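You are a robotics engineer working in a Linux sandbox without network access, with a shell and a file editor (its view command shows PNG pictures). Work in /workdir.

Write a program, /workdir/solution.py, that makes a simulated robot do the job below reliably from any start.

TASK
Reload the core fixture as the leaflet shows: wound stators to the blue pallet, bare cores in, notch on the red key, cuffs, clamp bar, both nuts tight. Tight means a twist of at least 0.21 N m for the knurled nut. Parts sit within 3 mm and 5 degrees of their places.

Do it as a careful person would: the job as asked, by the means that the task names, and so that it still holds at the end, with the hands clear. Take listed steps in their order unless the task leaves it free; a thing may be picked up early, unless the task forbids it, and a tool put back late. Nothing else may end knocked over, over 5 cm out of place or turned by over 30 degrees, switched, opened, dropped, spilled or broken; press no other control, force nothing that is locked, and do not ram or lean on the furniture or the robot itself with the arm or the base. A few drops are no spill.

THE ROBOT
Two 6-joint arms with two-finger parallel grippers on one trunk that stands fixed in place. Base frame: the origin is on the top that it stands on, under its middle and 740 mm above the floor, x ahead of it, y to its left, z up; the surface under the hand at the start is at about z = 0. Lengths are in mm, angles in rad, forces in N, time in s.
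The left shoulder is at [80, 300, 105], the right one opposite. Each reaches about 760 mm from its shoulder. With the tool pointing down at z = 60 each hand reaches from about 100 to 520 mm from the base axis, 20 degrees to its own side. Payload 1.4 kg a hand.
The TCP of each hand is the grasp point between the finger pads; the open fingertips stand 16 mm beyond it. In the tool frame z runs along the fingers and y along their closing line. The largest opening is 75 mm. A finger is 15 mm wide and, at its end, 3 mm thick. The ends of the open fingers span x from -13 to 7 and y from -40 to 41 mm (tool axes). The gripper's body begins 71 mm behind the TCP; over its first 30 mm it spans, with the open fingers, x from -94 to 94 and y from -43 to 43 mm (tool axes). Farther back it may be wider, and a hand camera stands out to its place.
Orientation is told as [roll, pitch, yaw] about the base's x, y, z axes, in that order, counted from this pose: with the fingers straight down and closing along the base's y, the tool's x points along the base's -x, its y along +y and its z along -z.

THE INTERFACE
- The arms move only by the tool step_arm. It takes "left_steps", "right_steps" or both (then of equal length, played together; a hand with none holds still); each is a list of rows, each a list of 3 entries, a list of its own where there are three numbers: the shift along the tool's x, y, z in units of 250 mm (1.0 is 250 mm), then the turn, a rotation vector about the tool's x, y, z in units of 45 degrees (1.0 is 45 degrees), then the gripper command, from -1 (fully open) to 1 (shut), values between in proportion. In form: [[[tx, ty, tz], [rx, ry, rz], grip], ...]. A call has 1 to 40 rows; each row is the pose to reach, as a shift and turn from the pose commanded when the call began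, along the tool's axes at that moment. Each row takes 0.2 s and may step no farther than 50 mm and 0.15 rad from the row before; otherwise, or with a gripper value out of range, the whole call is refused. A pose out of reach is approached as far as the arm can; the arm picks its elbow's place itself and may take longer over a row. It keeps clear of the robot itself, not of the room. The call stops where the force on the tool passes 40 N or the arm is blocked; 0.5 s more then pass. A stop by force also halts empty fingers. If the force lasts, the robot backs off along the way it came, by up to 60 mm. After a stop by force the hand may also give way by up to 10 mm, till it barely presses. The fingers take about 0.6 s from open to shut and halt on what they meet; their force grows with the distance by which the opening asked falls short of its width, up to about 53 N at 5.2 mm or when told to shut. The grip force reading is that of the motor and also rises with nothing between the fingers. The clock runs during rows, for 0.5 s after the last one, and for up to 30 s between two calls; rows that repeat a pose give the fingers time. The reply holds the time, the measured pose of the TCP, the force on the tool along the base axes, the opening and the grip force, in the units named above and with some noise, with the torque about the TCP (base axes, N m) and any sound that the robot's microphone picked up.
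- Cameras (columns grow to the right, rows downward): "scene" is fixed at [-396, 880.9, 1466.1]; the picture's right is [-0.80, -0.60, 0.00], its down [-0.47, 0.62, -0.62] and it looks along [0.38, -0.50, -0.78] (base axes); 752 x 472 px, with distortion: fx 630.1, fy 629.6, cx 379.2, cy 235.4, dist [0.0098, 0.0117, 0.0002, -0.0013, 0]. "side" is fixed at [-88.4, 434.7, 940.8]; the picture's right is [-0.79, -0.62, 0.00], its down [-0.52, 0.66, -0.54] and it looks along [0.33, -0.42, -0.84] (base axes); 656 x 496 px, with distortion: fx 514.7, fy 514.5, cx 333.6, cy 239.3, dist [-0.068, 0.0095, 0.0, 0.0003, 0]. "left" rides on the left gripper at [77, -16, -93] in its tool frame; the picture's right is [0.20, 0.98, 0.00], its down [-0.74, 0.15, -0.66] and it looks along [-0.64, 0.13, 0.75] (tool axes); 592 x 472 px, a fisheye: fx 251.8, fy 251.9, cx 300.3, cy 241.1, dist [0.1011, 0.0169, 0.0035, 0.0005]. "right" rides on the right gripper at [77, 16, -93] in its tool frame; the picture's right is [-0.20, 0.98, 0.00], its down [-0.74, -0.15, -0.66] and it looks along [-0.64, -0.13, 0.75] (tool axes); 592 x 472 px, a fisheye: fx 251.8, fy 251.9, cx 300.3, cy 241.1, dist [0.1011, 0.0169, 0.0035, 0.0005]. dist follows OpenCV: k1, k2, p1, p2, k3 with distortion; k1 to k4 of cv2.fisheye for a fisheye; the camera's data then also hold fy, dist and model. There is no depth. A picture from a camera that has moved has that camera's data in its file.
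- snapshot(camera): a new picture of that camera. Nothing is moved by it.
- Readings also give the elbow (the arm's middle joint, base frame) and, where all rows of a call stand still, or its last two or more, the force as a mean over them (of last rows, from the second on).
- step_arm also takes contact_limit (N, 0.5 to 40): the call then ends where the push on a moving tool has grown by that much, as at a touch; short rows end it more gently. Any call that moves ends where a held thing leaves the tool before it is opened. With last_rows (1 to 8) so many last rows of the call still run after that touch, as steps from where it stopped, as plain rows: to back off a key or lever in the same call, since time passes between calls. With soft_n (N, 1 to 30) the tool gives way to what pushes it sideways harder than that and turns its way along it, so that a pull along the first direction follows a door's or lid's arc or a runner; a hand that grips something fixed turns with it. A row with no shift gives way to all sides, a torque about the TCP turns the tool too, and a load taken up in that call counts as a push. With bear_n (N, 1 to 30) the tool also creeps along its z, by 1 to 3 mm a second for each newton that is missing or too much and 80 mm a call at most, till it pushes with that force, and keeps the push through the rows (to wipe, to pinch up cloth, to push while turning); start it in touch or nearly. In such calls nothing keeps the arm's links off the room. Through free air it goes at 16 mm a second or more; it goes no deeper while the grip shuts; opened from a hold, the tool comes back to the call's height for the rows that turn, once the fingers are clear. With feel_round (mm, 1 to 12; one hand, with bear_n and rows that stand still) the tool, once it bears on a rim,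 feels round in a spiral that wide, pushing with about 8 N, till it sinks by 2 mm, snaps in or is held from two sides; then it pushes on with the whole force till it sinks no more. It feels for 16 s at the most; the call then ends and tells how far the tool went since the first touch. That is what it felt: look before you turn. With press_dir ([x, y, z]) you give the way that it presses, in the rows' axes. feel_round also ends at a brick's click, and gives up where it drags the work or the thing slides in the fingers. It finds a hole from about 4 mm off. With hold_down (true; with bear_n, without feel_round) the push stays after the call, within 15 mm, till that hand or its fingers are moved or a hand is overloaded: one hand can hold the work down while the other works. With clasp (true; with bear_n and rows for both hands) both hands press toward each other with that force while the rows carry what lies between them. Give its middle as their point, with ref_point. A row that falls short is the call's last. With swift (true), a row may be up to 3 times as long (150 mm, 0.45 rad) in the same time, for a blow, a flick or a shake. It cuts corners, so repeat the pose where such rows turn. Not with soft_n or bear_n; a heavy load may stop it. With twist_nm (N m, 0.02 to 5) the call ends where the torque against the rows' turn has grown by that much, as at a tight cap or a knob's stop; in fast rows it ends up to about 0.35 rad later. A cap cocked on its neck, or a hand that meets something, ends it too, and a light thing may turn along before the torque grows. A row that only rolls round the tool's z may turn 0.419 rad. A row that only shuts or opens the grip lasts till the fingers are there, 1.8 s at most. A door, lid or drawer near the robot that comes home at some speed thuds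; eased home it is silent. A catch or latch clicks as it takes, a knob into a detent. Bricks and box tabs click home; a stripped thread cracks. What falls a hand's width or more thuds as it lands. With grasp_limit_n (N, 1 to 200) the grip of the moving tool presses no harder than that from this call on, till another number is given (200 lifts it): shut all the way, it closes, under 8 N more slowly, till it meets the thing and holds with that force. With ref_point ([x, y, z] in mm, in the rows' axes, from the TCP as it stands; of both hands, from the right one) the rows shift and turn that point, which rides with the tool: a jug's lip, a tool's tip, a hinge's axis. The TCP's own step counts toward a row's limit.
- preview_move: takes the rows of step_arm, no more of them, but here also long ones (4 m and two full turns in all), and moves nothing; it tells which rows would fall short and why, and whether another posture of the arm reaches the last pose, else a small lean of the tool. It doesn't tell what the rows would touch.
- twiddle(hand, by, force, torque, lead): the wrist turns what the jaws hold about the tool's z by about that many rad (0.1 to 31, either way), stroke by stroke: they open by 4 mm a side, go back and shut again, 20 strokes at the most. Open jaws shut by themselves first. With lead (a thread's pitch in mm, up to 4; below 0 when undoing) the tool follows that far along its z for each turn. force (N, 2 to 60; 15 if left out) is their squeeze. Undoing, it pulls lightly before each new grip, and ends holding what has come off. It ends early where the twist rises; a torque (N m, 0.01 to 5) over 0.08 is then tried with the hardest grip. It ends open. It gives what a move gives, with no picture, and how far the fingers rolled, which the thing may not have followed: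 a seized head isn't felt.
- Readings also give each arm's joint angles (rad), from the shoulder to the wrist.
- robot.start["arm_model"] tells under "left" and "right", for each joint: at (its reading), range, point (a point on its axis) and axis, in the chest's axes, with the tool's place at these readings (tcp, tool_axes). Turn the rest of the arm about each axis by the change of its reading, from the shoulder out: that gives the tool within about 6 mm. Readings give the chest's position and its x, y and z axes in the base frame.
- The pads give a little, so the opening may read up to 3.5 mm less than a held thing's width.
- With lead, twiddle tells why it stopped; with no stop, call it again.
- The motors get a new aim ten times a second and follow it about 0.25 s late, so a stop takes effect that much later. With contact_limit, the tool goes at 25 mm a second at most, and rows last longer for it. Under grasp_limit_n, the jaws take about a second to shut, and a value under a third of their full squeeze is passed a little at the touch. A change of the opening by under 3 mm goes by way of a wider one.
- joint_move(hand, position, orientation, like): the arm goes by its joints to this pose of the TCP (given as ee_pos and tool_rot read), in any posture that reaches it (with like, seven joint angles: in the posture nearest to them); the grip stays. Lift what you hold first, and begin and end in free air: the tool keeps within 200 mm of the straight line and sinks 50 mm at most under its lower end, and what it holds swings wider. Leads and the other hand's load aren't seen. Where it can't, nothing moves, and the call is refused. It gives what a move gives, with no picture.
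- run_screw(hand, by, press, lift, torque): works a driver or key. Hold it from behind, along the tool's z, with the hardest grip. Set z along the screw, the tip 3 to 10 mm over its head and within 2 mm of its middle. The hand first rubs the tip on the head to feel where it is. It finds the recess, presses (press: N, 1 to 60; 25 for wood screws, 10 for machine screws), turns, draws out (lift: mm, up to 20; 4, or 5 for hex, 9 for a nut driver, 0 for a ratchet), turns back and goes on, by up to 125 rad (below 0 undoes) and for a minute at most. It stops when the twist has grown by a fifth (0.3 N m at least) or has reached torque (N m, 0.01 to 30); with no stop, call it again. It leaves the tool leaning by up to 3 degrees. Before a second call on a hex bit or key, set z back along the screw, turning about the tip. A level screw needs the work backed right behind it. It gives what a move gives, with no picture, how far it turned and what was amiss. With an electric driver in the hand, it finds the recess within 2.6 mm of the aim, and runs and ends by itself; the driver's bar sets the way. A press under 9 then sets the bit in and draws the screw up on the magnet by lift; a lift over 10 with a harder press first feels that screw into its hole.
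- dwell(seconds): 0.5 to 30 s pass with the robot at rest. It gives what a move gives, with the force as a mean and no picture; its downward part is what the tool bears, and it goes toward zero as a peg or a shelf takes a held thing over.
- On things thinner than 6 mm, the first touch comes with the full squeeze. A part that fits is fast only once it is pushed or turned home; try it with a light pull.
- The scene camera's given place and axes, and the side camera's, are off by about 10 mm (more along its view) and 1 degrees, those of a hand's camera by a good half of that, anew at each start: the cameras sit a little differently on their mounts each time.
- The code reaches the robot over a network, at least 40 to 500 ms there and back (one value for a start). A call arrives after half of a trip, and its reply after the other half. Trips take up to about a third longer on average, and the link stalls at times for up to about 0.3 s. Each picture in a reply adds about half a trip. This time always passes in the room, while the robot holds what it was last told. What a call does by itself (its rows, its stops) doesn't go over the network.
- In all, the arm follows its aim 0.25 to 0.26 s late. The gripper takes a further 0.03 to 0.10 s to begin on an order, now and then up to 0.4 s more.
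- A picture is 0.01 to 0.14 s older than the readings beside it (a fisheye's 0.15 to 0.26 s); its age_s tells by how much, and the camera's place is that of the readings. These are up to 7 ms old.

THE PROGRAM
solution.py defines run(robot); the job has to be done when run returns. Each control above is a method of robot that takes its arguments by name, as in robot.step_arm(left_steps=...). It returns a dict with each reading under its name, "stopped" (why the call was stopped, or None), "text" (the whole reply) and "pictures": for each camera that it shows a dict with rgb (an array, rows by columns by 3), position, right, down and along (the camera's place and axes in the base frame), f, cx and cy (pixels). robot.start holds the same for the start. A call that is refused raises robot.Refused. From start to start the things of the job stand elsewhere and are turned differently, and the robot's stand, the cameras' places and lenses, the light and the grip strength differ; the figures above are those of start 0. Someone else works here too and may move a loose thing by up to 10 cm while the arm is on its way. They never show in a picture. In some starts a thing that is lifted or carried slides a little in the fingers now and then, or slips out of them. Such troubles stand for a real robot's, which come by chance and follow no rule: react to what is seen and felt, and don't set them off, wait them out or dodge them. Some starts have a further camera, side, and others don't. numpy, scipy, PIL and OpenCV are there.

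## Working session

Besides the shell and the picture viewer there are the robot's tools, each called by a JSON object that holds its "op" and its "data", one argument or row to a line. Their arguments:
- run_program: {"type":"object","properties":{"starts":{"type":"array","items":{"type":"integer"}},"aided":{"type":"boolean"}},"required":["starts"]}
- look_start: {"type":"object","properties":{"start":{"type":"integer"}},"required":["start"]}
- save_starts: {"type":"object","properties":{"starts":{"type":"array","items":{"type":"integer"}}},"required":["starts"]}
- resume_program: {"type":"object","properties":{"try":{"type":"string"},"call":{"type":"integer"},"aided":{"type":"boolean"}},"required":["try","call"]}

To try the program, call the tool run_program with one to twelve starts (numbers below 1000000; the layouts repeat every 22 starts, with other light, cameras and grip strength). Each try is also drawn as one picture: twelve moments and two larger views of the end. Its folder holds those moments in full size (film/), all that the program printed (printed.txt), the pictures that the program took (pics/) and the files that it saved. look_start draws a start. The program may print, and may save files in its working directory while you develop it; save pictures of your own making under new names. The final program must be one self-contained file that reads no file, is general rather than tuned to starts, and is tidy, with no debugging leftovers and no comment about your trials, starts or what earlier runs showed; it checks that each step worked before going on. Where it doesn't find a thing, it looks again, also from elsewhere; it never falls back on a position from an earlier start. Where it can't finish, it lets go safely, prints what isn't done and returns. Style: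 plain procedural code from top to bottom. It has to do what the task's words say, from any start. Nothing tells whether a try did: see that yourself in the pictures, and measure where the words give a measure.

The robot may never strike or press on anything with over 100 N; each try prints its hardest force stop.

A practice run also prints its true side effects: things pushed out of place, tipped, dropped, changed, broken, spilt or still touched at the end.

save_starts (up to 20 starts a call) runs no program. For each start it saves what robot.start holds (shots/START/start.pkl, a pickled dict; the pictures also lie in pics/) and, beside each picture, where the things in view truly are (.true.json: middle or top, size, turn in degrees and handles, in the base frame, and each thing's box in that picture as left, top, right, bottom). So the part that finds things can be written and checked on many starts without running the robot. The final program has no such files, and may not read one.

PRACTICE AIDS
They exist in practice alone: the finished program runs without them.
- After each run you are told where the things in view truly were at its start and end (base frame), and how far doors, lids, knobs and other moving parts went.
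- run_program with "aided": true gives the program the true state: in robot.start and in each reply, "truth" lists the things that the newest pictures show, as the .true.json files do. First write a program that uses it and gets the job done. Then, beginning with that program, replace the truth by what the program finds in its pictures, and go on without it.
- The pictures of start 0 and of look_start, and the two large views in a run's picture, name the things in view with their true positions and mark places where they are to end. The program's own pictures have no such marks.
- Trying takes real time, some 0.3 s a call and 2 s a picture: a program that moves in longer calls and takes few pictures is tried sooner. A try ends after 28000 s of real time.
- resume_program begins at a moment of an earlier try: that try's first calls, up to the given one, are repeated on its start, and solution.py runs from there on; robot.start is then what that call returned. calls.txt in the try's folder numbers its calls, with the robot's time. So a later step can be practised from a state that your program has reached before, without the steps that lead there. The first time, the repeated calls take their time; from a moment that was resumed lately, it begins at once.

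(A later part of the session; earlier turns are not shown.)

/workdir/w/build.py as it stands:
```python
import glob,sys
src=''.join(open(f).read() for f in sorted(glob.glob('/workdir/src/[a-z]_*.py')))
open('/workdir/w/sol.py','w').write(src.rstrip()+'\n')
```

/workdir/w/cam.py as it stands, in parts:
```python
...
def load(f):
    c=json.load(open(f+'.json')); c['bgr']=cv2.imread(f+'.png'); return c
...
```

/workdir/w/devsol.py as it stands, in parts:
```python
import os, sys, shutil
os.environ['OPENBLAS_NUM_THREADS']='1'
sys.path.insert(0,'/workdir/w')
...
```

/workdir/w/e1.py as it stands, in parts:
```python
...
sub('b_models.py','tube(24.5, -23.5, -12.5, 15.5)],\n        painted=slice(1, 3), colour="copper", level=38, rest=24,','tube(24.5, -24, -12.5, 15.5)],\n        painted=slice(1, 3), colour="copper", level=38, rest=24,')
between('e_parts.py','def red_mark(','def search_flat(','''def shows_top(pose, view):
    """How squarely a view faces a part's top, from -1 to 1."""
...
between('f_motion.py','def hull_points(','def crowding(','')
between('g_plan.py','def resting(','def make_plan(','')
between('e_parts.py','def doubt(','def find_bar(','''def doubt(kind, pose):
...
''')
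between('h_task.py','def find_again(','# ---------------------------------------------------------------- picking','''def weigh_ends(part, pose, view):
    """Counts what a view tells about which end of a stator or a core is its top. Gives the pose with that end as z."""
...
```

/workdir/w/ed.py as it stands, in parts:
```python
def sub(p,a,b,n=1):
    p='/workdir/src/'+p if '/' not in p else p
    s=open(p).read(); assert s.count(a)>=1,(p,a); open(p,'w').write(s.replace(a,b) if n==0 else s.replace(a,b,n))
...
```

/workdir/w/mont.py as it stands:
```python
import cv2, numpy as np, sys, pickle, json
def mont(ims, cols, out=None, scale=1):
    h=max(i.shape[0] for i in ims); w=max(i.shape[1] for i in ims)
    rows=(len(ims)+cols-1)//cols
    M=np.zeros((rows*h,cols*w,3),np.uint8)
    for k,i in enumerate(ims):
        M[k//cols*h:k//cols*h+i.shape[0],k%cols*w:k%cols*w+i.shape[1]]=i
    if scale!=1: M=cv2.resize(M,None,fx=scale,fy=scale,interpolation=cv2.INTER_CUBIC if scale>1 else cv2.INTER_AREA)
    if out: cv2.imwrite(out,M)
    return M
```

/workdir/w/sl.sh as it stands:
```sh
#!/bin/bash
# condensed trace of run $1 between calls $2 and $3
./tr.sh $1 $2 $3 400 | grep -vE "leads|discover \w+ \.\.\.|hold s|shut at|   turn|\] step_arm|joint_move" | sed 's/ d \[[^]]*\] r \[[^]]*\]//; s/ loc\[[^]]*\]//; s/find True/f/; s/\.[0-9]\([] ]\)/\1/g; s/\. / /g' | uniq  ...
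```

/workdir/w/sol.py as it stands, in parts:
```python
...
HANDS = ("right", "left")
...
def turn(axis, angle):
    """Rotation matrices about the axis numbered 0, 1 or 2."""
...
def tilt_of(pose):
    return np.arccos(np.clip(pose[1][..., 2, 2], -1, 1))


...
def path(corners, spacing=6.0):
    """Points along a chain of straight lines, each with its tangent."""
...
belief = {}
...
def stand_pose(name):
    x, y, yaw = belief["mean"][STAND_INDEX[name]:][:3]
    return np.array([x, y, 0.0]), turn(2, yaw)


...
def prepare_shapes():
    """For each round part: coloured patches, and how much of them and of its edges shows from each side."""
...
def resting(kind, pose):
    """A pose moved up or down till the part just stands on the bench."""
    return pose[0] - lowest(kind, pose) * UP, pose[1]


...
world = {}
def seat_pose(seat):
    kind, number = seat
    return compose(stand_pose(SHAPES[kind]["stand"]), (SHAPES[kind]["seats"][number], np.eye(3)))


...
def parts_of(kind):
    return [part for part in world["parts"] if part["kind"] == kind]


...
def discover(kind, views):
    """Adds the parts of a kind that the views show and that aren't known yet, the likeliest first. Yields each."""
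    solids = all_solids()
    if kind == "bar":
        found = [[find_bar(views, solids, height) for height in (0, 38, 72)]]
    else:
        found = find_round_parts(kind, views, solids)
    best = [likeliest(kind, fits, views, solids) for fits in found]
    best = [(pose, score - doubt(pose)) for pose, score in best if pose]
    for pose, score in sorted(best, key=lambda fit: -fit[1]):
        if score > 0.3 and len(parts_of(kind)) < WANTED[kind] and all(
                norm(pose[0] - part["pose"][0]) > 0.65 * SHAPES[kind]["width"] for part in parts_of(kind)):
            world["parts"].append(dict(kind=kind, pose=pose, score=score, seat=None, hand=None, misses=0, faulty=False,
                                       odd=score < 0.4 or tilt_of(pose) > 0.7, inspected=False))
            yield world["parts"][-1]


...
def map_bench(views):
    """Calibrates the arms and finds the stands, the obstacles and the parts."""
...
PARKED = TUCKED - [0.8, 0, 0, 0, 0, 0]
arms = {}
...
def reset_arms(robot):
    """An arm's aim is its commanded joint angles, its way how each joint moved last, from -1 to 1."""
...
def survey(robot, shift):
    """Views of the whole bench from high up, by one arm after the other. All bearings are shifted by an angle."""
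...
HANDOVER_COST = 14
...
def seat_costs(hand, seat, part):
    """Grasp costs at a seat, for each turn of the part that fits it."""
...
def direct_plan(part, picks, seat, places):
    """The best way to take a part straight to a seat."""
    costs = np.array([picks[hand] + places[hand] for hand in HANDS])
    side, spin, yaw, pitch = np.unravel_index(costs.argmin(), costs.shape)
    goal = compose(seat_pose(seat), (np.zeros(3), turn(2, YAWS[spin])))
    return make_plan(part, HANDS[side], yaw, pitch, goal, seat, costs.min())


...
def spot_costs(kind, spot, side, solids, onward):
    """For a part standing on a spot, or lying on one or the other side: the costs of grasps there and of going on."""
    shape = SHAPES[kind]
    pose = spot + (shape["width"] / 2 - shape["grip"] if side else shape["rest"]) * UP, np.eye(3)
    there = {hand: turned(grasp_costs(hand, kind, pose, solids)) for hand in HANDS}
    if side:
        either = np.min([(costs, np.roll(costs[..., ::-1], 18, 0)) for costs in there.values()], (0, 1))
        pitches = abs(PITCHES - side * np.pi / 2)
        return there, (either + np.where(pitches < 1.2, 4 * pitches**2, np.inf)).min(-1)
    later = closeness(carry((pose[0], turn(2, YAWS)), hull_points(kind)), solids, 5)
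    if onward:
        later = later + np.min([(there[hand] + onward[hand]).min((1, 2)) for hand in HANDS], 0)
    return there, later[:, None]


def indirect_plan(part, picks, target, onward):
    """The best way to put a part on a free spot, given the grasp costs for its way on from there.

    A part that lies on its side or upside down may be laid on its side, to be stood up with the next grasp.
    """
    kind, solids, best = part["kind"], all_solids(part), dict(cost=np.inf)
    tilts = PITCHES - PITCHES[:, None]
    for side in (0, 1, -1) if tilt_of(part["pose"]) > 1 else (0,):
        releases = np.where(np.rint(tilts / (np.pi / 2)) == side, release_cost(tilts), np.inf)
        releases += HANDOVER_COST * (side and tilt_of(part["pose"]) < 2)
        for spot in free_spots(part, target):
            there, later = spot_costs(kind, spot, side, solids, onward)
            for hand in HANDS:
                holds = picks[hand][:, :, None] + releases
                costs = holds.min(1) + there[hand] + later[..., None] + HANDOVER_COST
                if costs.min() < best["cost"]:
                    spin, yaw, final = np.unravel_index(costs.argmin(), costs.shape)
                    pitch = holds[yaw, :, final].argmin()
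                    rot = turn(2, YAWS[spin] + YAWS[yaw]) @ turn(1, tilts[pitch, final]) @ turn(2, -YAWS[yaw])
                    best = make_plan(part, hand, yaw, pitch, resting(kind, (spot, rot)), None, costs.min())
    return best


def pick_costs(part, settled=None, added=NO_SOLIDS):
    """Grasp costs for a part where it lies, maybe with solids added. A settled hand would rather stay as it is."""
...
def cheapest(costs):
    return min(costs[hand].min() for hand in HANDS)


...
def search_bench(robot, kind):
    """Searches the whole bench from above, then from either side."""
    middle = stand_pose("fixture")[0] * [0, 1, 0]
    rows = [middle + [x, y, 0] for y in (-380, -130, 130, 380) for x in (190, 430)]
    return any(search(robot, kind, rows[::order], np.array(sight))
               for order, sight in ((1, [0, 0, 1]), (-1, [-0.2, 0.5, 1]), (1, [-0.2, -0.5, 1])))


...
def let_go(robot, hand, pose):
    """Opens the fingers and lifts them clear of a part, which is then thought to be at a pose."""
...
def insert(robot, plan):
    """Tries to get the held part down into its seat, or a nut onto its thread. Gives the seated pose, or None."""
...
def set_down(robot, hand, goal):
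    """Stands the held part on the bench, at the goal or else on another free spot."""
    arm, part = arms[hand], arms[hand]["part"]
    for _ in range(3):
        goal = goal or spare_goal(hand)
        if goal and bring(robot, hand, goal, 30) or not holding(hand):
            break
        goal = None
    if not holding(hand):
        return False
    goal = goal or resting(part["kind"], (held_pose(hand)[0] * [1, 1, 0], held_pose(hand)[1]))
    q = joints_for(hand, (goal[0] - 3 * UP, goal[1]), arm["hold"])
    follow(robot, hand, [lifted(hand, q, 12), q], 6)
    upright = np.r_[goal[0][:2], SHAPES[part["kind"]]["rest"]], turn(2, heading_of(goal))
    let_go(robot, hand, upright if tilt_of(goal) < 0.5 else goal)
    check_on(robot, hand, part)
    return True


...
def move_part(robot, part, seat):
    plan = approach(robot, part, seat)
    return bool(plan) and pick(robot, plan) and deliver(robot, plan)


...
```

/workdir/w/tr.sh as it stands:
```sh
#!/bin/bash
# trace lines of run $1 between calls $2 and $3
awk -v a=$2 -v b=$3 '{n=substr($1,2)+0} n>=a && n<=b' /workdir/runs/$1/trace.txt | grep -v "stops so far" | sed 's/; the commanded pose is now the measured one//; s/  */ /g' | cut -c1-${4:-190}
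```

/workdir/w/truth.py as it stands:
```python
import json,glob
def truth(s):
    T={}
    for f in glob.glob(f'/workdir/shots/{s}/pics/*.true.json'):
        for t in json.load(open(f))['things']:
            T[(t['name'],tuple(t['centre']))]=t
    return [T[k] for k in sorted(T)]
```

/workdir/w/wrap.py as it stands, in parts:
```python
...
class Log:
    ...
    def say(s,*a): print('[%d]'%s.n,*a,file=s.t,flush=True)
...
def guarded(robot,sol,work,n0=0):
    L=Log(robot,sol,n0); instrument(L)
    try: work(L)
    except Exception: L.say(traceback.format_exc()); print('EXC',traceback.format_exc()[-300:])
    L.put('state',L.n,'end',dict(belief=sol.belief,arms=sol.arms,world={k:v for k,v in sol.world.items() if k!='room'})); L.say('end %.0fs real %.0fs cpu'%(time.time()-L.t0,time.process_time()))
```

```bash
cd /workdir/w; ./sl.sh 031_start380 594 750 | grep -E "plan|FAIL|SEARCH|MAKE|SET_|width" | head -40; echo; ./sl.sh 031_start377 140 280 | grep -vE "examine|wobble" | head -30;./sl.sh 031_start377 303 430 | head; echo;  ./sl.sh 031_start381 172 212 | head -30
```

```text
[594] width 26.2
[595] SET_DOWN
[601] plan nut [ 458 -401 14] t86 y150 right c42 seat None th1 [ 460 -400 13] t86 y151
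[607] plan nut [ 458 -401 14] t90 y150 right c42 seat None th1 [ 460 -400 13] t86 y151
[609] plan nut [ 458 -401 14] t88 y149 right c37 seat None th1 [ 460 -400 13] t86 y151
[612] width 26.1
[613] SET_DOWN
[619] plan nut [ 458 -398 14] t86 y151 right c42 seat None th1 [ 460 -400 13] t86 y151
[625] plan nut [ 458 -398 14] t90 y152 right c42 seat None th1 [ 460 -400 13] t86 y151
[627] plan nut [ 459 -397 14] t87 y151 right c37 seat None th1 [ 460 -400 13] t86 y151
[630] width 26.3
[631] SET_DOWN
[637] plan nut [ 457 -399 14] t86 y151 right c42 seat None th1 [ 460 -400 13] t86 y151
[643] plan nut [ 457 -399 14] t90 y153 right c42 seat None th1 [ 460 -400 13] t86 y151
[645] plan nut [ 457 -399 14] t88 y151 right c37 seat None th1 [ 460 -400 13] t86 y151
[648] width 26.3
[649] SET_DOWN
[655] plan nut [ 457 -399 14] t86 y151 right c42 seat None th1 [ 460 -400 13] t86 y151
[661] plan nut [ 457 -399 14] t90 y151 right c42 seat None th1 [ 460 -400 13] t86 y151
[663] plan nut [ 457 -399 14] t87 y150 right c37 seat None th1 [ 460 -400 13] t86 y151
[666] width 26.1
[667] SET_DOWN
[673] plan nut [ 458 -400 14] t86 y151 right c42 seat None th1 [ 460 -400 13] t86 y151
[679] plan nut [ 457 -399 14] t91 y154 right c42 seat None th1 [ 460 -400 13] t86 y151
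[681] plan nut [ 457 -400 14] t88 y152 right c37 seat None th1 [ 460 -400 13] t86 y151
[684] width 26.2
[685] SET_DOWN
[691] plan nut [ 458 -399 14] t86 y152 right c42 seat None th1 [ 460 -400 13] t86 y151
[697] plan nut [ 458 -399 14] t92 y153 right c42 seat None th1 [ 460 -400 13] t86 y151
[699] plan nut [ 458 -399 14] t88 y152 right c37 seat None th1 [ 460 -400 13] t86 y151
[702] width 26.2
[703] SET_DOWN
[709] plan nut [ 458 -399 14 ] t86 y150 right c42 seat None th1 [ 460 -400 13] t86 y151
[715] plan nut [ 458 -399 14] t90 y150 right c42 seat None th1 [ 460 -400 13] t86 y151
[717] plan nut [ 458 -399 14] t87 y149 right c37 seat None th1 [ 460 -400 13] t86 y151
[720] width 26.0
[721] SET_DOWN
[727] plan nut [ 457 -400 14] t86 y152 right c42 seat None th1 [ 460 -400 13] t86 y151
[733] plan nut [ 457 -399 14] t90 y155 right c42 seat None th1 [ 460 -400 13] t86 y151
[735] plan nut [ 457 -399 14] t87 y153 right c37 seat None th1 [ 460 -400 13] t86 y151

[141] f s0.49 t0 T[477 278 13] y-5 t0
[141] plan core [468 281 12] t0 y85 left c2 seat ('core', 1) th0 
[143] f s0.50 t0 T[477 278 13] y-5 t0
[143] plan core [468 282 12] t0 y85 left c1 seat ('core', 1) th0 
[146] width 55.7
[148] =====SLIP core row 16
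[149] STOPPED step_arm dev slip
[149] BRING FAILED
[151] SEARCH_NEAR
[160] SEARCH_BENCH
[211] plan core [ 43 118 11] t0 y143 left c6 seat ('core', 2) th0 
[213] f s0.61 t0 T[ 51 118 13] y55 t0
[213] plan core [ 44 119 10] t0 y146 left c2 seat ('core', 2) th0 
[217] width 55.4
[226] SEATED core s0.52 [-0 0 -0] [-0 -0 0] T[245 -38 43] y-89 t0
[226] SEARCH_BENCH
[278] plan core [161 2 11] t0 y-48 left c7 seat ('core', 1) th0 
[303] examine 3 [ 86 -147 11] t2 y-20 s0.58 T[ 92 -148 13] y-111 t0
[303] INSPECTED core True
[303] SEARCH_BENCH
[355] plan core [ 86 -147 11] t2 y-20 right c2 seat ('core', 1) th0 
[358] f s0.61 t0 T[ 92 -148 13] y-111 t0
[358] plan core [ 87 -146 11 ] t0 y-20 right c-3 seat ('core', 1) th0 
[361] width 55.3
[367] wobble True [-0 0 -1] r[0 0 0] F [-3 -1 -0] w55.3
[370] SEATED core s0.52 [ 0 0 -1] [-0 0 0] T[ 245 -122 43] y-90 t0
[370] SEARCH_BENCH

[172] SEATED stator s0.66 [ 0 -0 0] [ 0 -0 -0 ] T[ 319 -494 35] y161 t0
[172] plan cuff [ 154 -374 8] t0 y-119 right c32 seat None th0 [ 460 -430 8] t0 y80
[174] f s0.80 t0 T[ 172 -370 9] y69 t0
[174] plan cuff [ 153 -374 8] t0 y-119 right c28 seat None th0 [ 460 -430 8] t0 y80
[178] width 50.3
[179] SET_DOWN
[180] =====SLIP cuff row 10
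[181] STOPPED step_arm dev slip
[181] BRING FAILED
[183] SEARCH_NEAR
[186] discover cuff [ 259 -372 10 ] t0 y-109 s0.68 T[ 277 -363 18] y86 t176
[188] examine 1 [ 259 -371 17] t179 y-109 s0.84 T[ 277 -363 18] y86 t176
[190] examine 2 [ 259 -371 18] t178 y-109 s0.78 T[ 277 -363 18] y86 t176
[192] examine 3 [ 259 -371 18] t178 y-109 s0.76 T[ 277 -363 18] y86 t176
[192] INSPECTED cuff True
[192] plan core [228 92 15] t0 y113 right c1 seat ('core', 0) th0 
[194] f s0.55 t0 T[228 99 17] y25 t0
[194] plan core [229 92 14] t0 y111 right c-3 seat ('core', 0) th0 
[200] width 55.2
[206] wobble True [ 0 -1 -1 ] r[0 0 0] F [-3 -1 0] w55.2
[209] SEATED core s0.63 [-0 -0 -1] [ 0 -0 0] T[ 245 -306 43] y-89 t0
[209] plan core [132 127 14] t0 y-116 right c6 seat ('core', 1) th0 
[211] f s0.57 t0 T[132 131 13] y156 t0
[211] plan core [133 127 12] t0 y-118 right c1 seat ('core', 1) th0 
```

View /workdir/runs/031_start381/film.png

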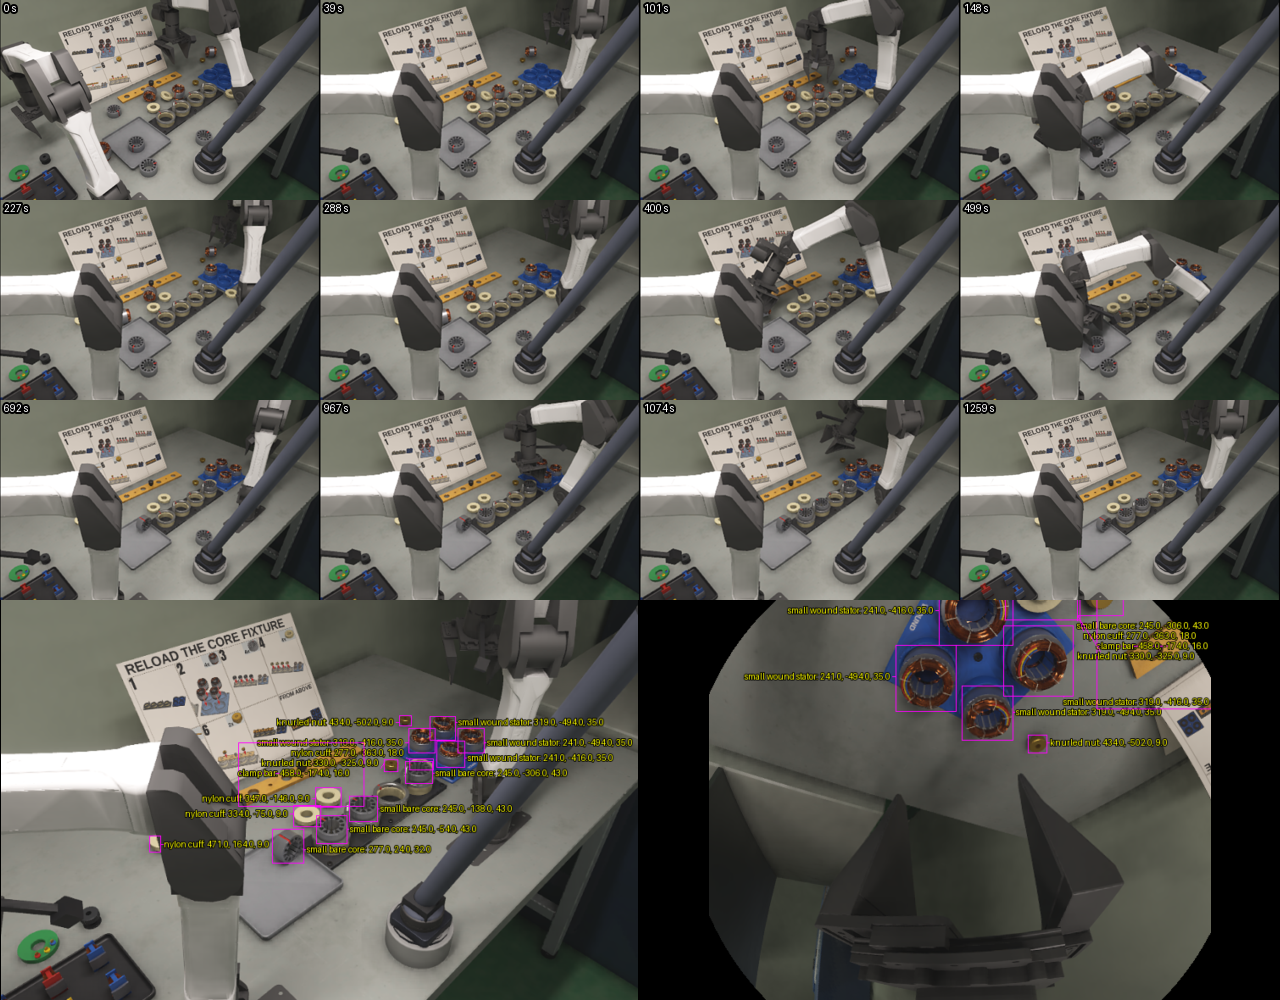

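```bash
cd /workdir/w; cat dev.py; cat ../src/c_vision.py | sed -n 1,125p
```

```text
import build, pickle, time, sys
import numpy as np, cv2
import sol
from sol import *
from mont import mont
from truth import truth
cv2.setNumThreads(1)
np.set_printoptions(precision=2,suppress=True,linewidth=170)
def oldviews(run):
    L=pickle.load(open(f'/workdir/runs/{run}/log.pkl','rb')); o=[]
    for d in L:
        if d['kind']=='snap' and d['h'] in SIDE:
            h=d['h']; v=make_view(d['pictures'][h]); q=np.delete(np.array(d[h+'_joint angles']),2)
            v.update(hand=h,load=0,joints=q,way=np.clip((chain_angles(h,d['cmd'][h])-q)/0.004,-1,1),width=d[h+'_gripper_width']); o.append(v)
    return o
def canvas(v,s=2,mask=False):
    im=v['rgb'][...,::-1].copy()
    if mask: im[v['clear']==0]=im[v['clear']==0]//2+np.array([0,0,90],np.uint8)
    return cv2.resize(im,None,fx=s,fy=s,interpolation=cv2.INTER_CUBIC)
def dots(im,uv,s=2,col=(0,255,0),r=14):
    for x,y in uv:
        if abs(x)<2000 and abs(y)<2000: cv2.circle(im,(int(((x+.5)*s-.5)*16),int(((y+.5)*s-.5)*16)),r,col,-1,cv2.LINE_AA,4)
    return im
def drawstands(v,s=2,mask=False):
    im=canvas(v,s,mask)
    for n in belief['stands']:
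        P,T=placed_edges(stand_pose(n),SHAPES[n]['edges']); k=~hidden(P,v['pose'][0],placed_solids(stand_pose(n),SHAPES[n]['solids'])); dots(im,pixels(v,P[k]),s)
    return im
def rzmap(V,poses,r0,r1,z0,z1,st=0.25,n=24,dmax=260,S=14,free=False):
    r,z=np.meshgrid(np.arange(r0,r1,st),np.arange(z1,z0,-st)); A=np.zeros(r.shape); N=np.zeros(r.shape)
    for v,pose in (zip(V,poses) if free else [(v,p) for v in V for p in poses]):
        if norm(v['pose'][0]-pose[0])>dmax: continue
        for a in np.arange(n)*2*np.pi/n:
            e=pose[1]@[np.cos(a),np.sin(a),0]; P=pose[0]+r[...,None]*e+z[...,None]*pose[1][:,2]; c=P[len(P)//2,P.shape[1]//2]
            u=pixels(v,P); ok=sample(v['clear'],u)
            if not ok.any(): continue
            t=pixels(v,c+cross(pose[1][:,2],e))-pixels(v,c); E=sample(v['edge'],u)/64
            s=np.maximum(2*E@across(t)-norm(E),0); A+=s/(s+8)*ok; N+=ok
    A/=N+1; A=(A-A.min())/(A.max()-A.min()+1e-9)
    im=cv2.applyColorMap((cv2.resize(A,None,fx=S*st,fy=S*st,interpolation=cv2.INTER_CUBIC).clip(0,1)*255).astype(np.uint8),cv2.COLORMAP_TURBO)
    for zz in range(int(np.ceil(z0/2))*2,int(z1),2):
        y=int((z1-zz+st/2)*S); cv2.putText(im,str(zz),(0,y+4),0,0.4,(255,255,255),1)
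        for rr in range(int(np.ceil(r0/2))*2,int(r1),2): cv2.circle(im,(int((rr-r0+st/2)*S),y),1,(255,255,255),-1)
    for rr in range(int(np.ceil(r0/2))*2,int(r1),2): cv2.putText(im,str(rr),(int((rr-r0+st/2)*S)-7,10),0,0.4,(255,255,255),1)
    return im
def fitxy(V,edges,c,yaw=0,free=(0,1),sched=(6,5,4,3,2,1.5,1,1),dmax=330):
    pose=(np.array(c,float),turn(2,yaw)); free=list(free)
    for reach in sched:
        H=np.eye(6)*1e-3;b=np.zeros(6);n=g=0
        for v in V:
            if norm(v['pose'][0]-pose[0])>dmax: continue
            a,p,s,h=match_edges(v,*placed_edges(pose,edges),pose[0],reach); H+=a;b+=p;n+=s;g+=h
        x=np.zeros(6); x[free]=np.linalg.solve(H[np.ix_(free,free)],b[free]); pose=nudge(pose,x)
    return pose,g/max(n,1)
def cal005(run):
    V=oldviews(run); reset_belief()
    for h in HANDS:
        own=[v for v in V if v['hand']==h]; fit_mount(h,[v for v in own if v['width']>70])
        for v in own: mask_gripper(v,mount_pose(h))
        hits=[localise(v,search=12000,keep=False) for v in own[:5]]; localise(own[int(np.argmax(hits))],search=12000)
        for v in own: localise(v,search=1000)
    return [v for v in V if localise(v)]
def bundle(sets,model,g0,sched=(3,3,2,2,1.5,1.5,1,1,1),vs=(1.5,0.005),anchor=True,dmax=330):
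    """sets: list of dict(V, pose, F, free); model(g)->(edges, solids). Fits g, poses, views."""
    names=list(g0); g=np.array([g0[k] for k in names],float); G0=g.copy(); n=len(g)
    for reach in sched:
        E,S=model(dict(zip(names,g))); dE=[(model(dict(zip(names,g+e*1e-3)))[0][:,:3]-E[:,:3])/1e-3 for e in np.eye(n)]; dE=np.array(dE)
        N=n+6*len(sets); H=np.eye(N)*0.02; b=np.zeros(N); b[:n]=0.02*(G0-g); keep=[]; hit=np.zeros(len(E)); cnt=np.zeros(len(E))
        for i,s in enumerate(sets):
            pose=s['pose']; idx=np.r_[np.arange(n),n+6*i+np.arange(6)]
            for j in range(6):
                if j not in s['free']: H[n+6*i+j,n+6*i+j]+=1e12
            for v in s['V']:
                if norm(v['pose'][0]-pose[0])>dmax: continue
                v.setdefault('dv',np.zeros(6)); P,T=placed_edges(pose,E); cover=placed_solids(pose,S)
                k=(sample(v['clear'],pixels(v,P))>0)&~hidden(P,v['pose'][0],cover)
                if k.sum()<10: continue
                P,T=P[k],T[k]; u=pixels(v,P); slope=(pixels(v,P[:,None]+.25*np.eye(3))-u[:,None])*4; al=(slope*T[...,None]).sum(1); nr=unit(al[:,::-1]*[1,-1])
                st=np.arange(-int(5*reach)-1,int(5*reach)+2)*.5; e=sample(v['edge'],u[:,None]+st[:,None]*nr[:,None])/64; sg=np.maximum(2*(e*across(al)[:,None]).sum(-1)-norm(e),0)
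                a,c,d=sg[:,:-2],sg[:,1:-1],sg[:,2:]; me=(c>=a)*(c>d)*c/(c+5)*np.exp(-.5*(st[1:-1]/reach)**2); be=np.arange(len(P)),me.argmax(1); a,c,d=a[be],c[be],d[be]
                tr=(me[be]>0)*c**2/(c**2+9); off=np.where(tr>0,st[1:-1][be[1]]+.25*(a-d)/np.minimum(a-2*c+d,-1e-6),0); w=tr/(1+(2*off/reach)**2)/reach**2
                hit[k]+=tr*np.exp(-off**2/2); cnt[k]+=1
                gain=(slope*nr[:,None]).sum(-1); Jo=np.hstack([gain,cross(P-pose[0],gain)]); Jg=((dE[:,k]@pose[1].T)*gain).sum(-1).T; J=np.hstack([Jg,Jo]); Jc=-Jo
                pr=np.diag(1/np.array([vs[0]]*3+[vs[1]]*3)**2); Hc=(Jc.T*w)@Jc+pr; bc=(Jc.T*w)@off-pr@v['dv']
                if anchor and s.get('F') is not None:
                    Pf,Tf=placed_edges(s['F'],SHAPES['fixture']['edges']); kf=~hidden(Pf,v['pose'][0],placed_solids(s['F'],SHAPES['fixture']['solids'])); a1,b1,_,_=match_edges(v,Pf[kf],Tf[kf],pose[0],min(reach,1.5)); Hc=Hc+a1; bc=bc-b1
                C=(Jc.T*w)@J; H[np.ix_(idx,idx)]+=(J.T*w)@J-C.T@np.linalg.solve(Hc,C); b[idx]+=(J.T*w)@off-C.T@np.linalg.solve(Hc,bc); keep.append((v,Hc,bc,C,idx,pose[0]))
        x=np.linalg.solve(H,b); g=g+x[:n]
        for i,s in enumerate(sets): s['pose']=nudge(s['pose'],x[n+6*i:n+6*i+6])
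        for v,Hc,bc,C,idx,c in keep:
            d=np.linalg.solve(Hc,bc-C@x[idx]); v['dv']=v['dv']+d; v['pose']=nudge(v['pose'],lever(v['pose'][0]-c)@d)
    sd=np.sqrt(np.diag(np.linalg.inv(H)))[:n]
    print(' '.join('%s=%.2f(%.2f)'%(k,a,b_) for k,a,b_ in zip(names,g,sd)),'hit %.2f'%(hit.sum()/cnt.sum()))
    return dict(zip(names,g)),hit,cnt
def circ(r,z,x=0,y=0,n=48):
    a=np.arange(n)*2*np.pi/n; return np.stack([x+r*np.cos(a),y+r*np.sin(a),z+0*a,-np.sin(a),np.cos(a),0*a],1)
def seg(a,b,n):
    a,b=np.array(a,float),np.array(b,float); t=(np.arange(n)+.5)[:,None]/n; return np.hstack([a+(b-a)*t,np.tile(unit(b-a),(n,1))])
def rect(a,b,z,n=24,m=24): return np.vstack([seg([a,b,z],[-a,b,z],n),seg([-a,b,z],[-a,-b,z],m),seg([-a,-b,z],[a,-b,z],n),seg([a,-b,z],[a,b,z],m)])
def survey_views(run):
    V=oldviews(run); assert calibrate(V)
    for v in V: localise(v)
    for h in HANDS:
        own=[v for v in V if v['hand']==h]; bench=np.median([np.median(chroma(v['rgb'])[v['clear']>0][::9],0) for v in own],0)
        for v in own: add_colours(v,bench)
    return V
NAMES={'small wound stator':'stator','small bare core':'core','nylon cuff':'cuff','knurled nut':'nut','clamp bar':'bar'}
def align(A,B):
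    """rigid map of truth points B onto found points A (lists of xy), by icp"""
    A=np.array(A)[:,:2]; B=np.array(B)[:,:2]; R=np.eye(2); t=np.zeros(2)
    for lim in (25,15,6,4):
        D=norm((B@R.T+t)[:,None]-A[None]); k=D.min(1)<lim; a=A[D.argmin(1)[k]]; b=B[k]
        U,_,Vt=np.linalg.svd((a-a.mean(0)).T@(b-b.mean(0))); R=U@Vt; t=a.mean(0)-R@b.mean(0)
    M=np.eye(3); M[:2,:2]=R; return np.r_[t,0],M
def drawpart(im,v,kind,pose,s=2,col=(0,255,0)):
    sh=SHAPES[kind]; eye=v['pose'][0]
    if 'rings' in sh: P,_=placed_edges(facing(pose,eye)[0],outline(sh,2.5,sh['walls'][0][0]/max(norm(cross(eye-pose[0],pose[1][:,2])),40)))
    else: P,_=placed_edges(pose,sh.get('edges',sh['probes']))
    return dots(im,pixels(v,P[~hidden(P,eye,placed_solids(pose,sh['solids']))]),s,col,r=11)
prepare_shapes()
def compare(s,verbose=True):
    T=[t for t in truth(s%22) if t['name'] in NAMES]; P=world['parts']; M=align([p['pose'][0] for p in P],[t['centre'] for t in T]); out=[]; used=set()
    for t in T:
        c=carry(M,np.array([t['centre']]))[0]; k=NAMES[t['name']]; c[2]-=16*(k=='bar'); C=[p for p in P if p['kind']==k and norm(p['pose'][0]-c)<20]
        if not C: out.append('MISS %s %s'%(k,t['centre'])); continue
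        p=C[0]; used.add(id(p)); e=p['pose'][0]-c; dt=np.degrees(tilt_of(p['pose']))-t['tilt']; dy=0
        if k=='core': dy=(np.degrees(heading_of(p['pose'])-heading_of(M))-t['yaw']-90+180)%360-180
        if norm(e)>3 or abs(dt)>6 or abs(dy)>3 or p['score']<.45: out.append('%s s%.2f e%s dt%d dy%d'%(k,p['score'],e.round().astype(int).tolist(),dt,dy))
    out+=['FALSE %s %s %.2f'%(p['kind'],p['pose'][0].round(),p['score']) for p in P if id(p) not in used]
    return '; '.join(out)
def plan_picture(scale=1):
    im=np.zeros(BENCH.shape[:2]+(3,),np.uint8); im[...]=np.clip(world['room'],0,60)[...,None]*2; im[world['room']==0]=(0,0,255)
    im[nearest(BENCH+6*UP,all_solids())<2]=(0,160,0); im[nearest(BENCH+17*UP,all_solids())<0]=(0,255,255)
    return np.ascontiguousarray(im[::-1,::-1])
from wrap import records
def runviews(run,want=None):
    """views of a logged run by call number, with state and fits"""
    pics={}; V={}
    for r in records(run):
        if r[0]=='call' and r[2]=='snapshot' and (want is None or r[1] in want): pics[r[1]]=list(r[4]['pictures'].values())[0]
        if r[0]=='map': room=r[3]['world'].get('room')
        if r[0]=='look' and r[1] in pics:
            v=make_view(pics.pop(r[1])); v.update(r[3],state=r[4],fits=[],n=r[1]); belief.update(r[4]['belief']); aim_view(v); v['mount']=mount_pose(v['hand']); mask_gripper(v,v['mount']); add_colours(v,r[4]['world'][v['hand']]); V[r[1]]=v
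        if r[0]=='fit' and r[1] in V: V[r[1]]['fits'].append(r[2:])
    return V
def use(v): belief.update(v['state']['belief']); world.update(v['state']['world']); arms.update(v['state']['arms'])
def shot(v,s=3,half=100,over=True,stands=True,at=None,gain=1):
    use(v); im=drawstands(v,s) if over and stands else canvas(v,s); c=np.array([296,236.])
    for kind,pose,score,held in v['fits']:
        if held: pose=compose(v['tool'],pose)
        c=pixels(v,pose[0])
        if over: drawpart(im,v,kind,pose,s,(255,0,255))
    if at is not None: c=pixels(v,at)
    x,y=np.clip(c,half,[592-half,472-half]).astype(int); im=im[(y-half)*s:(y+half)*s,(x-half)*s:(x+half)*s].copy()
    if gain!=1: im=(255*(im/255.)**(1/gain)).astype(np.uint8)
    cv2.putText(im,str(v['n']),(5,20),0,.7,(0,255,255),2); return im
def surveyviews(run):
    if run<'011': return oldviews(run)
    pics=[]
    for r in records(run):
        if r[0]=='call' and r[2]=='snapshot': pics.append(list(r[4]['pictures'].values())[0])
        if r[0]=='map': return [dict(make_view(p),**dict(dict(load=0),**m)) for p,m in zip(pics,r[2])]
def caseview(c):
    v=make_view(c['pic']); v.update(c['meta'],state=c['state'],fits=[(c['kind'],c['pose'],c['score'],c['held'])],n=c['n']); use(v); aim_view(v); mask_gripper(v,mount_pose(v['hand'])); add_colours(v,world[v['hand']]); return v
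def lookview(c):
    v=make_view(c['pic']); v.update(c['meta'],state=c['state'],fits=c['fits'],n=c['n']); use(v); world['room']=c['room'].astype(np.float32); aim_view(v); mask_gripper(v,mount_pose(v['hand'])); add_colours(v,world[v['hand']]); return v
def crop(v,at,half=60,s=3,text='',gain=1.3):
    im=canvas(v,s); x,y=np.clip(pixels(v,at),half,[592-half,472-half]).astype(int); im=im[(y-half)*s:(y+half)*s,(x-half)*s:(x+half)*s].copy()
    im=(255*(im/255.)**(1/gain)).astype(np.uint8); cv2.putText(im,text,(4,16),0,.55,(0,255,255),1); return im
def clean_world(c,v,target=None):
    """drop ghosts and the target from the logged world"""
    keep=[]
    for p in world['parts']:
        near=[t for t in c['truth'] if t['kind']==p['kind'] and norm(t['c']-p['pose'][0]-16*UP*(p['kind']=='bar'))<14]
        shown=sight_of(v,p['pose'][0],10,NO_SOLIDS)>.2
        if (near or not shown) and not any(t is target for t in near): keep.append(dict(p))
    world['parts']=keep; world['ghosts']=[]
def empty_looks(C): return [c for c in C if not any(a['part'] for a in c['state']['arms'].values())]
# ---------------------------------------------------------------- pictures

def nominal_mount(hand):
    along = unit(np.array([-0.6427, 0.1333 * SIDE[hand], 0.7544]))
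    right = np.array([0.2032 * SIDE[hand], 0.9791, 0.0])
    right = unit(right - along * (along @ right))
    return np.array([77.4, -16 * SIDE[hand], -94.0]), np.stack([right, cross(along, right), along], 1)


def project(view, local):
    """Fisheye pixels of points given in the camera's frame."""
    x, y, z = np.moveaxis(local.astype(np.float32), -1, 0)
    fx, fy, cx, cy, k1, k2, k3, k4 = view["lens"]
    radius = np.sqrt(x * x + y * y) + 1e-6
    angle = np.arctan2(radius, z)
    square = angle * angle
    scale = angle * (1 + square * (k1 + square * (k2 + square * (k3 + square * k4)))) / radius
    return np.stack([x * scale * fx + cx, y * scale * fy + cy], -1)


def pixels(view, points):
    return project(view, (points - view["pose"][0]) @ view["pose"][1])


def sample(image, where):
    flat = where.reshape(-1, 2).astype(np.float32)
    grid = np.vstack([flat, np.zeros((512 - len(flat) % 512, 2), np.float32)]).reshape(-1, 512, 2)
    values = cv2.remap(image, grid, None, cv2.INTER_LINEAR).reshape((-1,) + image.shape[2:])
    return values[:len(flat)].reshape(where.shape[:-1] + image.shape[2:]).astype(np.float32)


def make_view(picture):
    """Edge maps of a picture. An edge is a vector of its strength at twice the angle of its normal."""
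    rgb = np.array(picture["rgb"])
    rows, cols = np.ogrid[:rgb.shape[0], :rgb.shape[1]]
    lit = (np.hypot(cols - picture["cx"], rows - picture["cy"]) < 298).astype(np.uint8)
    lit[:2] = lit[-2:] = lit[:, :2] = lit[:, -2:] = 0
    smooth = cv2.GaussianBlur(rgb.astype(np.float32), (0, 0), 0.7)
    gain = 150 / (cv2.GaussianBlur(smooth.mean(2), (0, 0), 2)[..., None] + 0.3 * smooth.mean() + 15)
    gx, gy = (gain * cv2.Sobel(smooth, cv2.CV_32F, *order, scale=1 / 8) for order in ((1, 0), (0, 1)))
    size = np.sqrt((gx * gx + gy * gy).mean(2))[..., None] + 1e-3
    edge = np.dstack([(gx * gx - gy * gy).mean(2), 2 * (gx * gy).mean(2)]) / size
    return dict(rgb=rgb, lit=lit, clear=lit, edge=(edge * 64).astype(np.int16),
                flow=(cv2.GaussianBlur(edge / (size + 4), (0, 0), 2.0) * 1000).astype(np.int16),
                lens=[float(v) for v in (picture["f"], picture["fy"], picture["cx"], picture["cy"], *picture["dist"])])


def ramp(value, low, high):
    return np.clip((value - low) / (high - low), 0, 1)


def chroma(rgb):
    """Log ratios of red to green and of green to blue."""
    level = np.log(cv2.GaussianBlur(rgb.astype(np.float32), (0, 0), 0.8) + 8)
    return level[..., :2] - level[..., 1:]


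def add_colours(view, bench):
    """Maps of how much each pixel looks like each material, judged against the bench's colour."""
    red, yellow = np.moveaxis(chroma(view["rgb"]) - bench, -1, 0)
    level = cv2.blur(view["rgb"].max(2), (3, 3)).astype(np.float32)
    light, glare = level / np.percentile(level[view["clear"] > 0], 60), ramp(level, 240, 252)
    maps = dict(
        blue=ramp(-yellow, 0.12, 0.25),
        copper=ramp(red, 0.1, 0.24) * ramp(yellow - 0.15 * red, -0.03, 0.03) * ramp(1.4 * red - yellow, -0.05, 0.1),
        brass=np.maximum(ramp(yellow, 0.24, 0.4) * ramp(0.65 * yellow - red, 0, 0.08) * ramp(red, -0.08, 0),
                         0.45 * glare),
        cream=np.maximum(ramp(yellow - 0.5 * abs(red - 0.05), 0.05, 0.11) * ramp(-yellow, -0.36, -0.27)
                         * ramp(yellow - red, 0, 0.04) * ramp(light, 0.5, 0.8), 0.6 * glare),
        red=ramp(red - 2 * np.maximum(yellow, 0), 0.05, 0.45))
    view.update({name: (255 * values).astype(np.uint8) for name, values in maps.items()})


def finger_points(points, sign, width):
    return points * [1, sign, 1] + [0, sign * width / 2, 0]


def mask_gripper(view, mount):
    """Marks the pixels that the gripper itself covers as not clear."""
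    hulls = [finger_points(part, sign, view["width"]) for part in FINGER_PARTS for sign in (1, -1)]
    hulls.append(np.array([(x, y, z) for x, z in ((-94, -58), (8, -68), (8, -150)) for y in (-43, 43)], float))
    covered = np.zeros_like(view["lit"])
    for hull in hulls:
        dense = (hull[:, None, None] + (hull[None, :, None] - hull[:, None, None]) * np.linspace(0, 1, 5)[:, None])
        outline = project(view, carry(invert(mount), dense.reshape(-1, 3)))
        cv2.fillConvexPoly(covered, cv2.convexHull(outline.astype(np.int32)), 1)
    view["clear"] = view["lit"] & (1 - cv2.dilate(covered, np.ones((7, 7), np.uint8)))


def placed_edges(pose, edges):
    return carry(pose, edges[:, :3]), edges[:, 3:] @ np.swapaxes(pose[1], -1, -2)


def placed_solids(pose, solids):
    """Solids as rows of their middle, their sizes and their axes."""
    solids = np.array(solids, float)
    return np.hstack([carry(pose, solids[:, :3]), solids[:, 3:], np.tile(pose[1].ravel(), (len(solids), 1))])


def solids_of(kind, pose):
    return placed_solids(pose, SHAPES[kind]["solids"])


def hidden(points, eye, solids, skin=0.5):
    """Which points lie behind one of the solids, seen from the eye."""
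    boxes, tubes = solids[solids[:, 6] == 0], solids[solids[:, 6] > 0]
    start, ray = (np.einsum("pbi,bij->pbj", vectors - boxes[:, :3], boxes[:, 8:].reshape(-1, 3, 3))
                  for vectors in (points[:, None], eye[None, None]))
    low, high = np.sort([(sign * (boxes[:, 3:6] - skin) - start) / (ray - start + 1e-7) for sign in (1, -1)], 0)
    boxed = (np.maximum(low.max(-1), 0) < np.minimum(high.min(-1), 1)).any(1)
    half, outer, inner, axis = tubes[:, 5] - skin, tubes[:, 6] - skin, tubes[:, 7], tubes[:, 10::3]
    start, ray = points[:, None] - tubes[:, :3], (eye - points)[:, None]
    start_z, ray_z = (start * axis).sum(-1), (ray * axis).sum(-1) + 1e-7
    low, high = np.clip(np.sort([(-half - start_z) / ray_z, (half - start_z) / ray_z], 0), 0, 1)
    a = (ray * ray).sum(-1) - ray_z**2 + 1e-9
    b = (start * ray).sum(-1) - start_z * ray_z
    c = (start * start).sum(-1) - start_z**2
    least, first, last = (c + t * (2 * b + a * t) for t in (np.clip(-b / a, low, high), low, high))
    walled = (np.maximum(first, last) > (inner + skin)**2) | (inner == 0)
    return boxed | ((high > low) & (least < outer**2) & walled).any(1)


def across(tangent):
    """What to multiply an edge vector with to get its strength along this tangent."""
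    x, y = tangent[..., 0], tangent[..., 1]
```

```bash
cd /workdir/w; cat > t100.py <<'EOF'
from dev import *
import sol as S, time
b,w=pickle.load(open('map131.pkl','rb')); belief.update(b); world.update(w); prepare_shapes()
for h in HANDS: arms[h]=dict(way=np.zeros(6),opening=75,part=None,hold=None,adrift=True,blocked=[],joints=PARKED,aim=PARKED)
world['parts']=[p for p in world['parts'] if p['kind']=='nut'][:1]
print(stand_pose('fixture')[0],stand_pose('pallet')[0])
p=world['parts'][0]; p['misses']=0
import inspect as I
src=I.getsource(S.indirect_plan).replace('for side in (0, 1, -1) if tilt_of(part["pose"]) > 1 else (0,):','for side in SIDES:'); exec(src,S.__dict__)
for at in ([458,-399],[415,-462],[400,-140],[330,-420],[450,100]):
  for yaw in range(0,360,60):
    p['pose']=resting('nut',(np.array(at+[0.]),turn(2,np.radians(yaw+30))@turn(1,np.pi/2)))
    picks=pick_costs(p); seat=('nut',0); places={h:seat_costs(h,seat,p) for h in HANDS}; onward={h:places[h].min(0) for h in HANDS}; out=[]
    for S.SIDES in ((0,),(1,-1)):
        pl=S.indirect_plan(p,picks,seat_pose(seat)[0],onward); out.append('c%.0f'%pl['cost']+(' th%.1f t%.0f %s'%(np.arccos(-pl['hold'][1][2,2]),np.degrees(tilt_of(pl['goal'])),pl['goal'][0][:2]) if 'hold' in pl else ''))
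    print(at,yaw+30,'pick %.0f'%cheapest(picks),'direct %.0f'%direct_plan(p,picks,seat,places)['cost'],out)
EOF
timeout 550 python t100.py
```

```text
[ 237.7 -182.     0. ] [ 271.2 -457.1    0. ]
[458, -399] 30 pick 31 direct inf ['c162980 th1.5 t40 [ 430. -260.]', 'c76 th2.1 t86 [ 430. -260.]']
[458, -399] 90 pick 146 direct inf ['c203 th1.2 t23 [ 430. -260.]', 'c189 th1.5 t86 [ 430. -260.]']
[458, -399] 150 pick 10 direct inf ['c32 th0.8 t11 [ 430. -260.]', 'c54 th1.1 t86 [ 430. -260.]']
[458, -399] 210 pick 12 direct inf ['c38 th1.0 t23 [ 430. -260.]', 'c56 th1.2 t86 [ 430. -260.]']
[458, -399] 270 pick 173 direct inf ['c274 th1.1 t17 [ 430. -260.]', 'c216 th1.6 t86 [ 430. -260.]']
[458, -399] 330 pick 18 direct inf ['c162979 th1.5 t40 [ 430. -260.]', 'c62 th2.0 t86 [ 430. -260.]']
[415, -462] 30 pick 8 direct inf ['c231 th1.5 t40 [ 430. -260.]', 'c52 th1.7 t86 [ 430. -260.]']
[415, -462] 90 pick 8 direct inf ['c28 th1.0 t11 [ 430. -260.]', 'c51 th1.5 t86 [ 430. -260.]']
[415, -462] 150 pick 8 direct inf ['c35 th1.0 t23 [ 430. -260.]', 'c51 th1.5 t86 [ 430. -260.]']
[415, -462] 210 pick 8 direct inf ['c34 th1.2 t23 [ 430. -260.]', 'c51 th1.5 t86 [ 430. -260.]']
[415, -462] 270 pick 8 direct inf ['c30 th1.0 t11 [ 430. -260.]', 'c51 th1.5 t86 [ 430. -260.]']
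[415, -462] 330 pick 8 direct inf ['c226 th1.5 t40 [ 430. -260.]', 'c51 th1.5 t86 [ 430. -260.]']
[400, -140] 30 pick 3 direct inf ['c220 th1.5 t40 [ 430. -260.]', 'c46 th1.5 t86 [ 430. -260.]']
[400, -140] 90 pick 2 direct inf ['c26 th1.0 t11 [ 430. -260.]', 'c45 th1.1 t86 [460. 250.]']
[400, -140] 150 pick 5 direct inf ['c30 th1.1 t17 [ 430. -260.]', 'c48 th1.5 t86 [ 430. -110.]']
[400, -140] 210 pick 3 direct inf ['c32 th1.0 t23 [ 430. -260.]', 'c46 th1.5 t86 [ 430. -110.]']
[400, -140] 270 pick 4 direct inf ['c25 th1.0 t11 [ 430. -260.]', 'c48 th1.5 t86 [ 430. -110.]']
[400, -140] 330 pick 5 direct inf ['c222 th1.5 t40 [ 430. -260.]', 'c48 th1.6 t86 [ 430. -260.]']
[330, -420] 30 pick 17 direct inf ['c49 th1.0 t11 [ 430. -260.]', 'c60 th1.5 t86 [ 430. -260.]']
[330, -420] 90 pick 10 direct inf ['c44 th1.2 t23 [ 430. -260.]', 'c54 th1.6 t86 [ 430. -110.]']
[330, -420] 150 pick 26 direct inf ['c67 th1.0 t23 [ 430. -260.]', 'c70 th1.2 t86 [ 430. -260.]']
[330, -420] 210 pick 16 direct inf ['c55 th1.0 t23 [ 430. -260.]', 'c59 th1.5 t86 [ 430. -260.]']
[330, -420] 270 pick 11 direct inf ['c61 th1.2 t23 [ 430. -260.]', 'c54 th1.6 t86 [ 430. -110.]']
[330, -420] 330 pick 25 direct inf ['c52 th1.2 t23 [ 430. -260.]', 'c68 th1.7 t86 [ 430. -260.]']
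[450, 100] 30 pick 8 direct inf ['c36 th1.2 t23 [120.  70.]', 'c50 th1.6 t86 [350. 260.]']
[450, 100] 90 pick 8 direct inf ['c28 th1.0 t11 [120.  70.]', 'c50 th1.5 t86 [460. 250.]']
[450, 100] 150 pick 7 direct inf ['c28 th1.0 t11 [ 430. -260.]', 'c49 th1.5 t86 [460. 250.]']
[450, 100] 210 pick 7 direct inf ['c29 th1.0 t11 [120.  70.]', 'c49 th1.5 t86 [460. 250.]']
[450, 100] 270 pick 7 direct inf ['c30 th0.8 t11 [ 430. -260.]', 'c49 th1.6 t86 [350. 260.]']
[450, 100] 330 pick 8 direct inf ['cinf', 'c50 th1.6 t86 [350. 260.]']
```

```bash
cd /workdir/w; python - <<'EOF'
from ed import *
sub('g_plan.py','''np.where(pitches < 1.2, 4 * pitches**2, np.inf)''','''np.interp(pitches, (0, 0.95, 1.2, 1.25), (0, 4, 16, 200))''')
sub('g_plan.py','''        releases += HANDOVER_COST * (side and tilt_of(part["pose"]) < 2)
''','''        releases += HANDOVER_COST * abs(side) * (part["lays"] + (tilt_of(part["pose"]) < 2))
''')
sub('e_parts.py','''seat=None, hand=None, misses=0, faulty=False,
                                       odd=''','''seat=None, hand=None, misses=0, lays=0,
                                       faulty=False, odd=''')
sub('h_task.py','''    let_go(robot, hand, upright if tilt_of(goal) < 0.5 else goal)
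''','''    part["lays"] += tilt_of(goal) > 1
    let_go(robot, hand, upright if tilt_of(goal) < 0.5 else goal)
''')
sub('/workdir/w/fake.py','faulty=False,','faulty=False,lays=0,')
EOF
python build.py; cat > rim.py <<'EOF'
import os, sys, shutil
os.environ['OPENBLAS_NUM_THREADS']='1'
sys.path.insert(0,'/workdir/w')
import sol as S, wrap, numpy as np, inspect as I
from sol import *
def work(L):
    S.prepare_shapes(); S.reset_arms(L); assert S.map_bench(S.survey(L,0))
    rng=np.random.default_rng(int(abs(S.stand_pose('fixture')[0][1])*1000))
    keep=S.indirect_plan,S.free_spots,S.spot_costs,S.check_on,S.COST_LIMIT
    src=I.getsource(S.indirect_plan).replace('(0, 1, -1) if tilt_of(part["pose"]) > 1 else (0,)','(1, -1)'); exec(src,S.__dict__)
    S.COST_LIMIT=110
    for part in S.parts_of('core'):
        mid=S.stand_pose('fixture')[0]+[0,rng.uniform(-330,330),0]
        spots=keep[1](dict(part,pose=(mid,part['pose'][1])),mid)[:3]; S.free_spots=lambda *a:spots
        noise=rng.uniform(0,25,(36,1)); S.spot_costs=lambda *a:(keep[2](*a)[0],noise)
        S.move_part(L,part,None)
    S.indirect_plan,S.free_spots,S.spot_costs,S.check_on,S.COST_LIMIT=keep
    L.say('=====LAID'); S.discover=lambda *a:[]
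    S.search_bench(L,'core')
def run(robot): wrap.guarded(robot,S,work)
EOF
cp rim.py ../solution.py; grep -n "faulty=False, odd" -B1 -A2 ../src/e_parts.py
```

```text
413-            world["parts"].append(dict(kind=kind, pose=pose, score=score, seat=None, hand=None, misses=0, lays=0,
414:                                       faulty=False, odd=score < 0.4 or tilt_of(pose) > 0.7, inspected=False))
415-            yield world["parts"][-1]
416-
```

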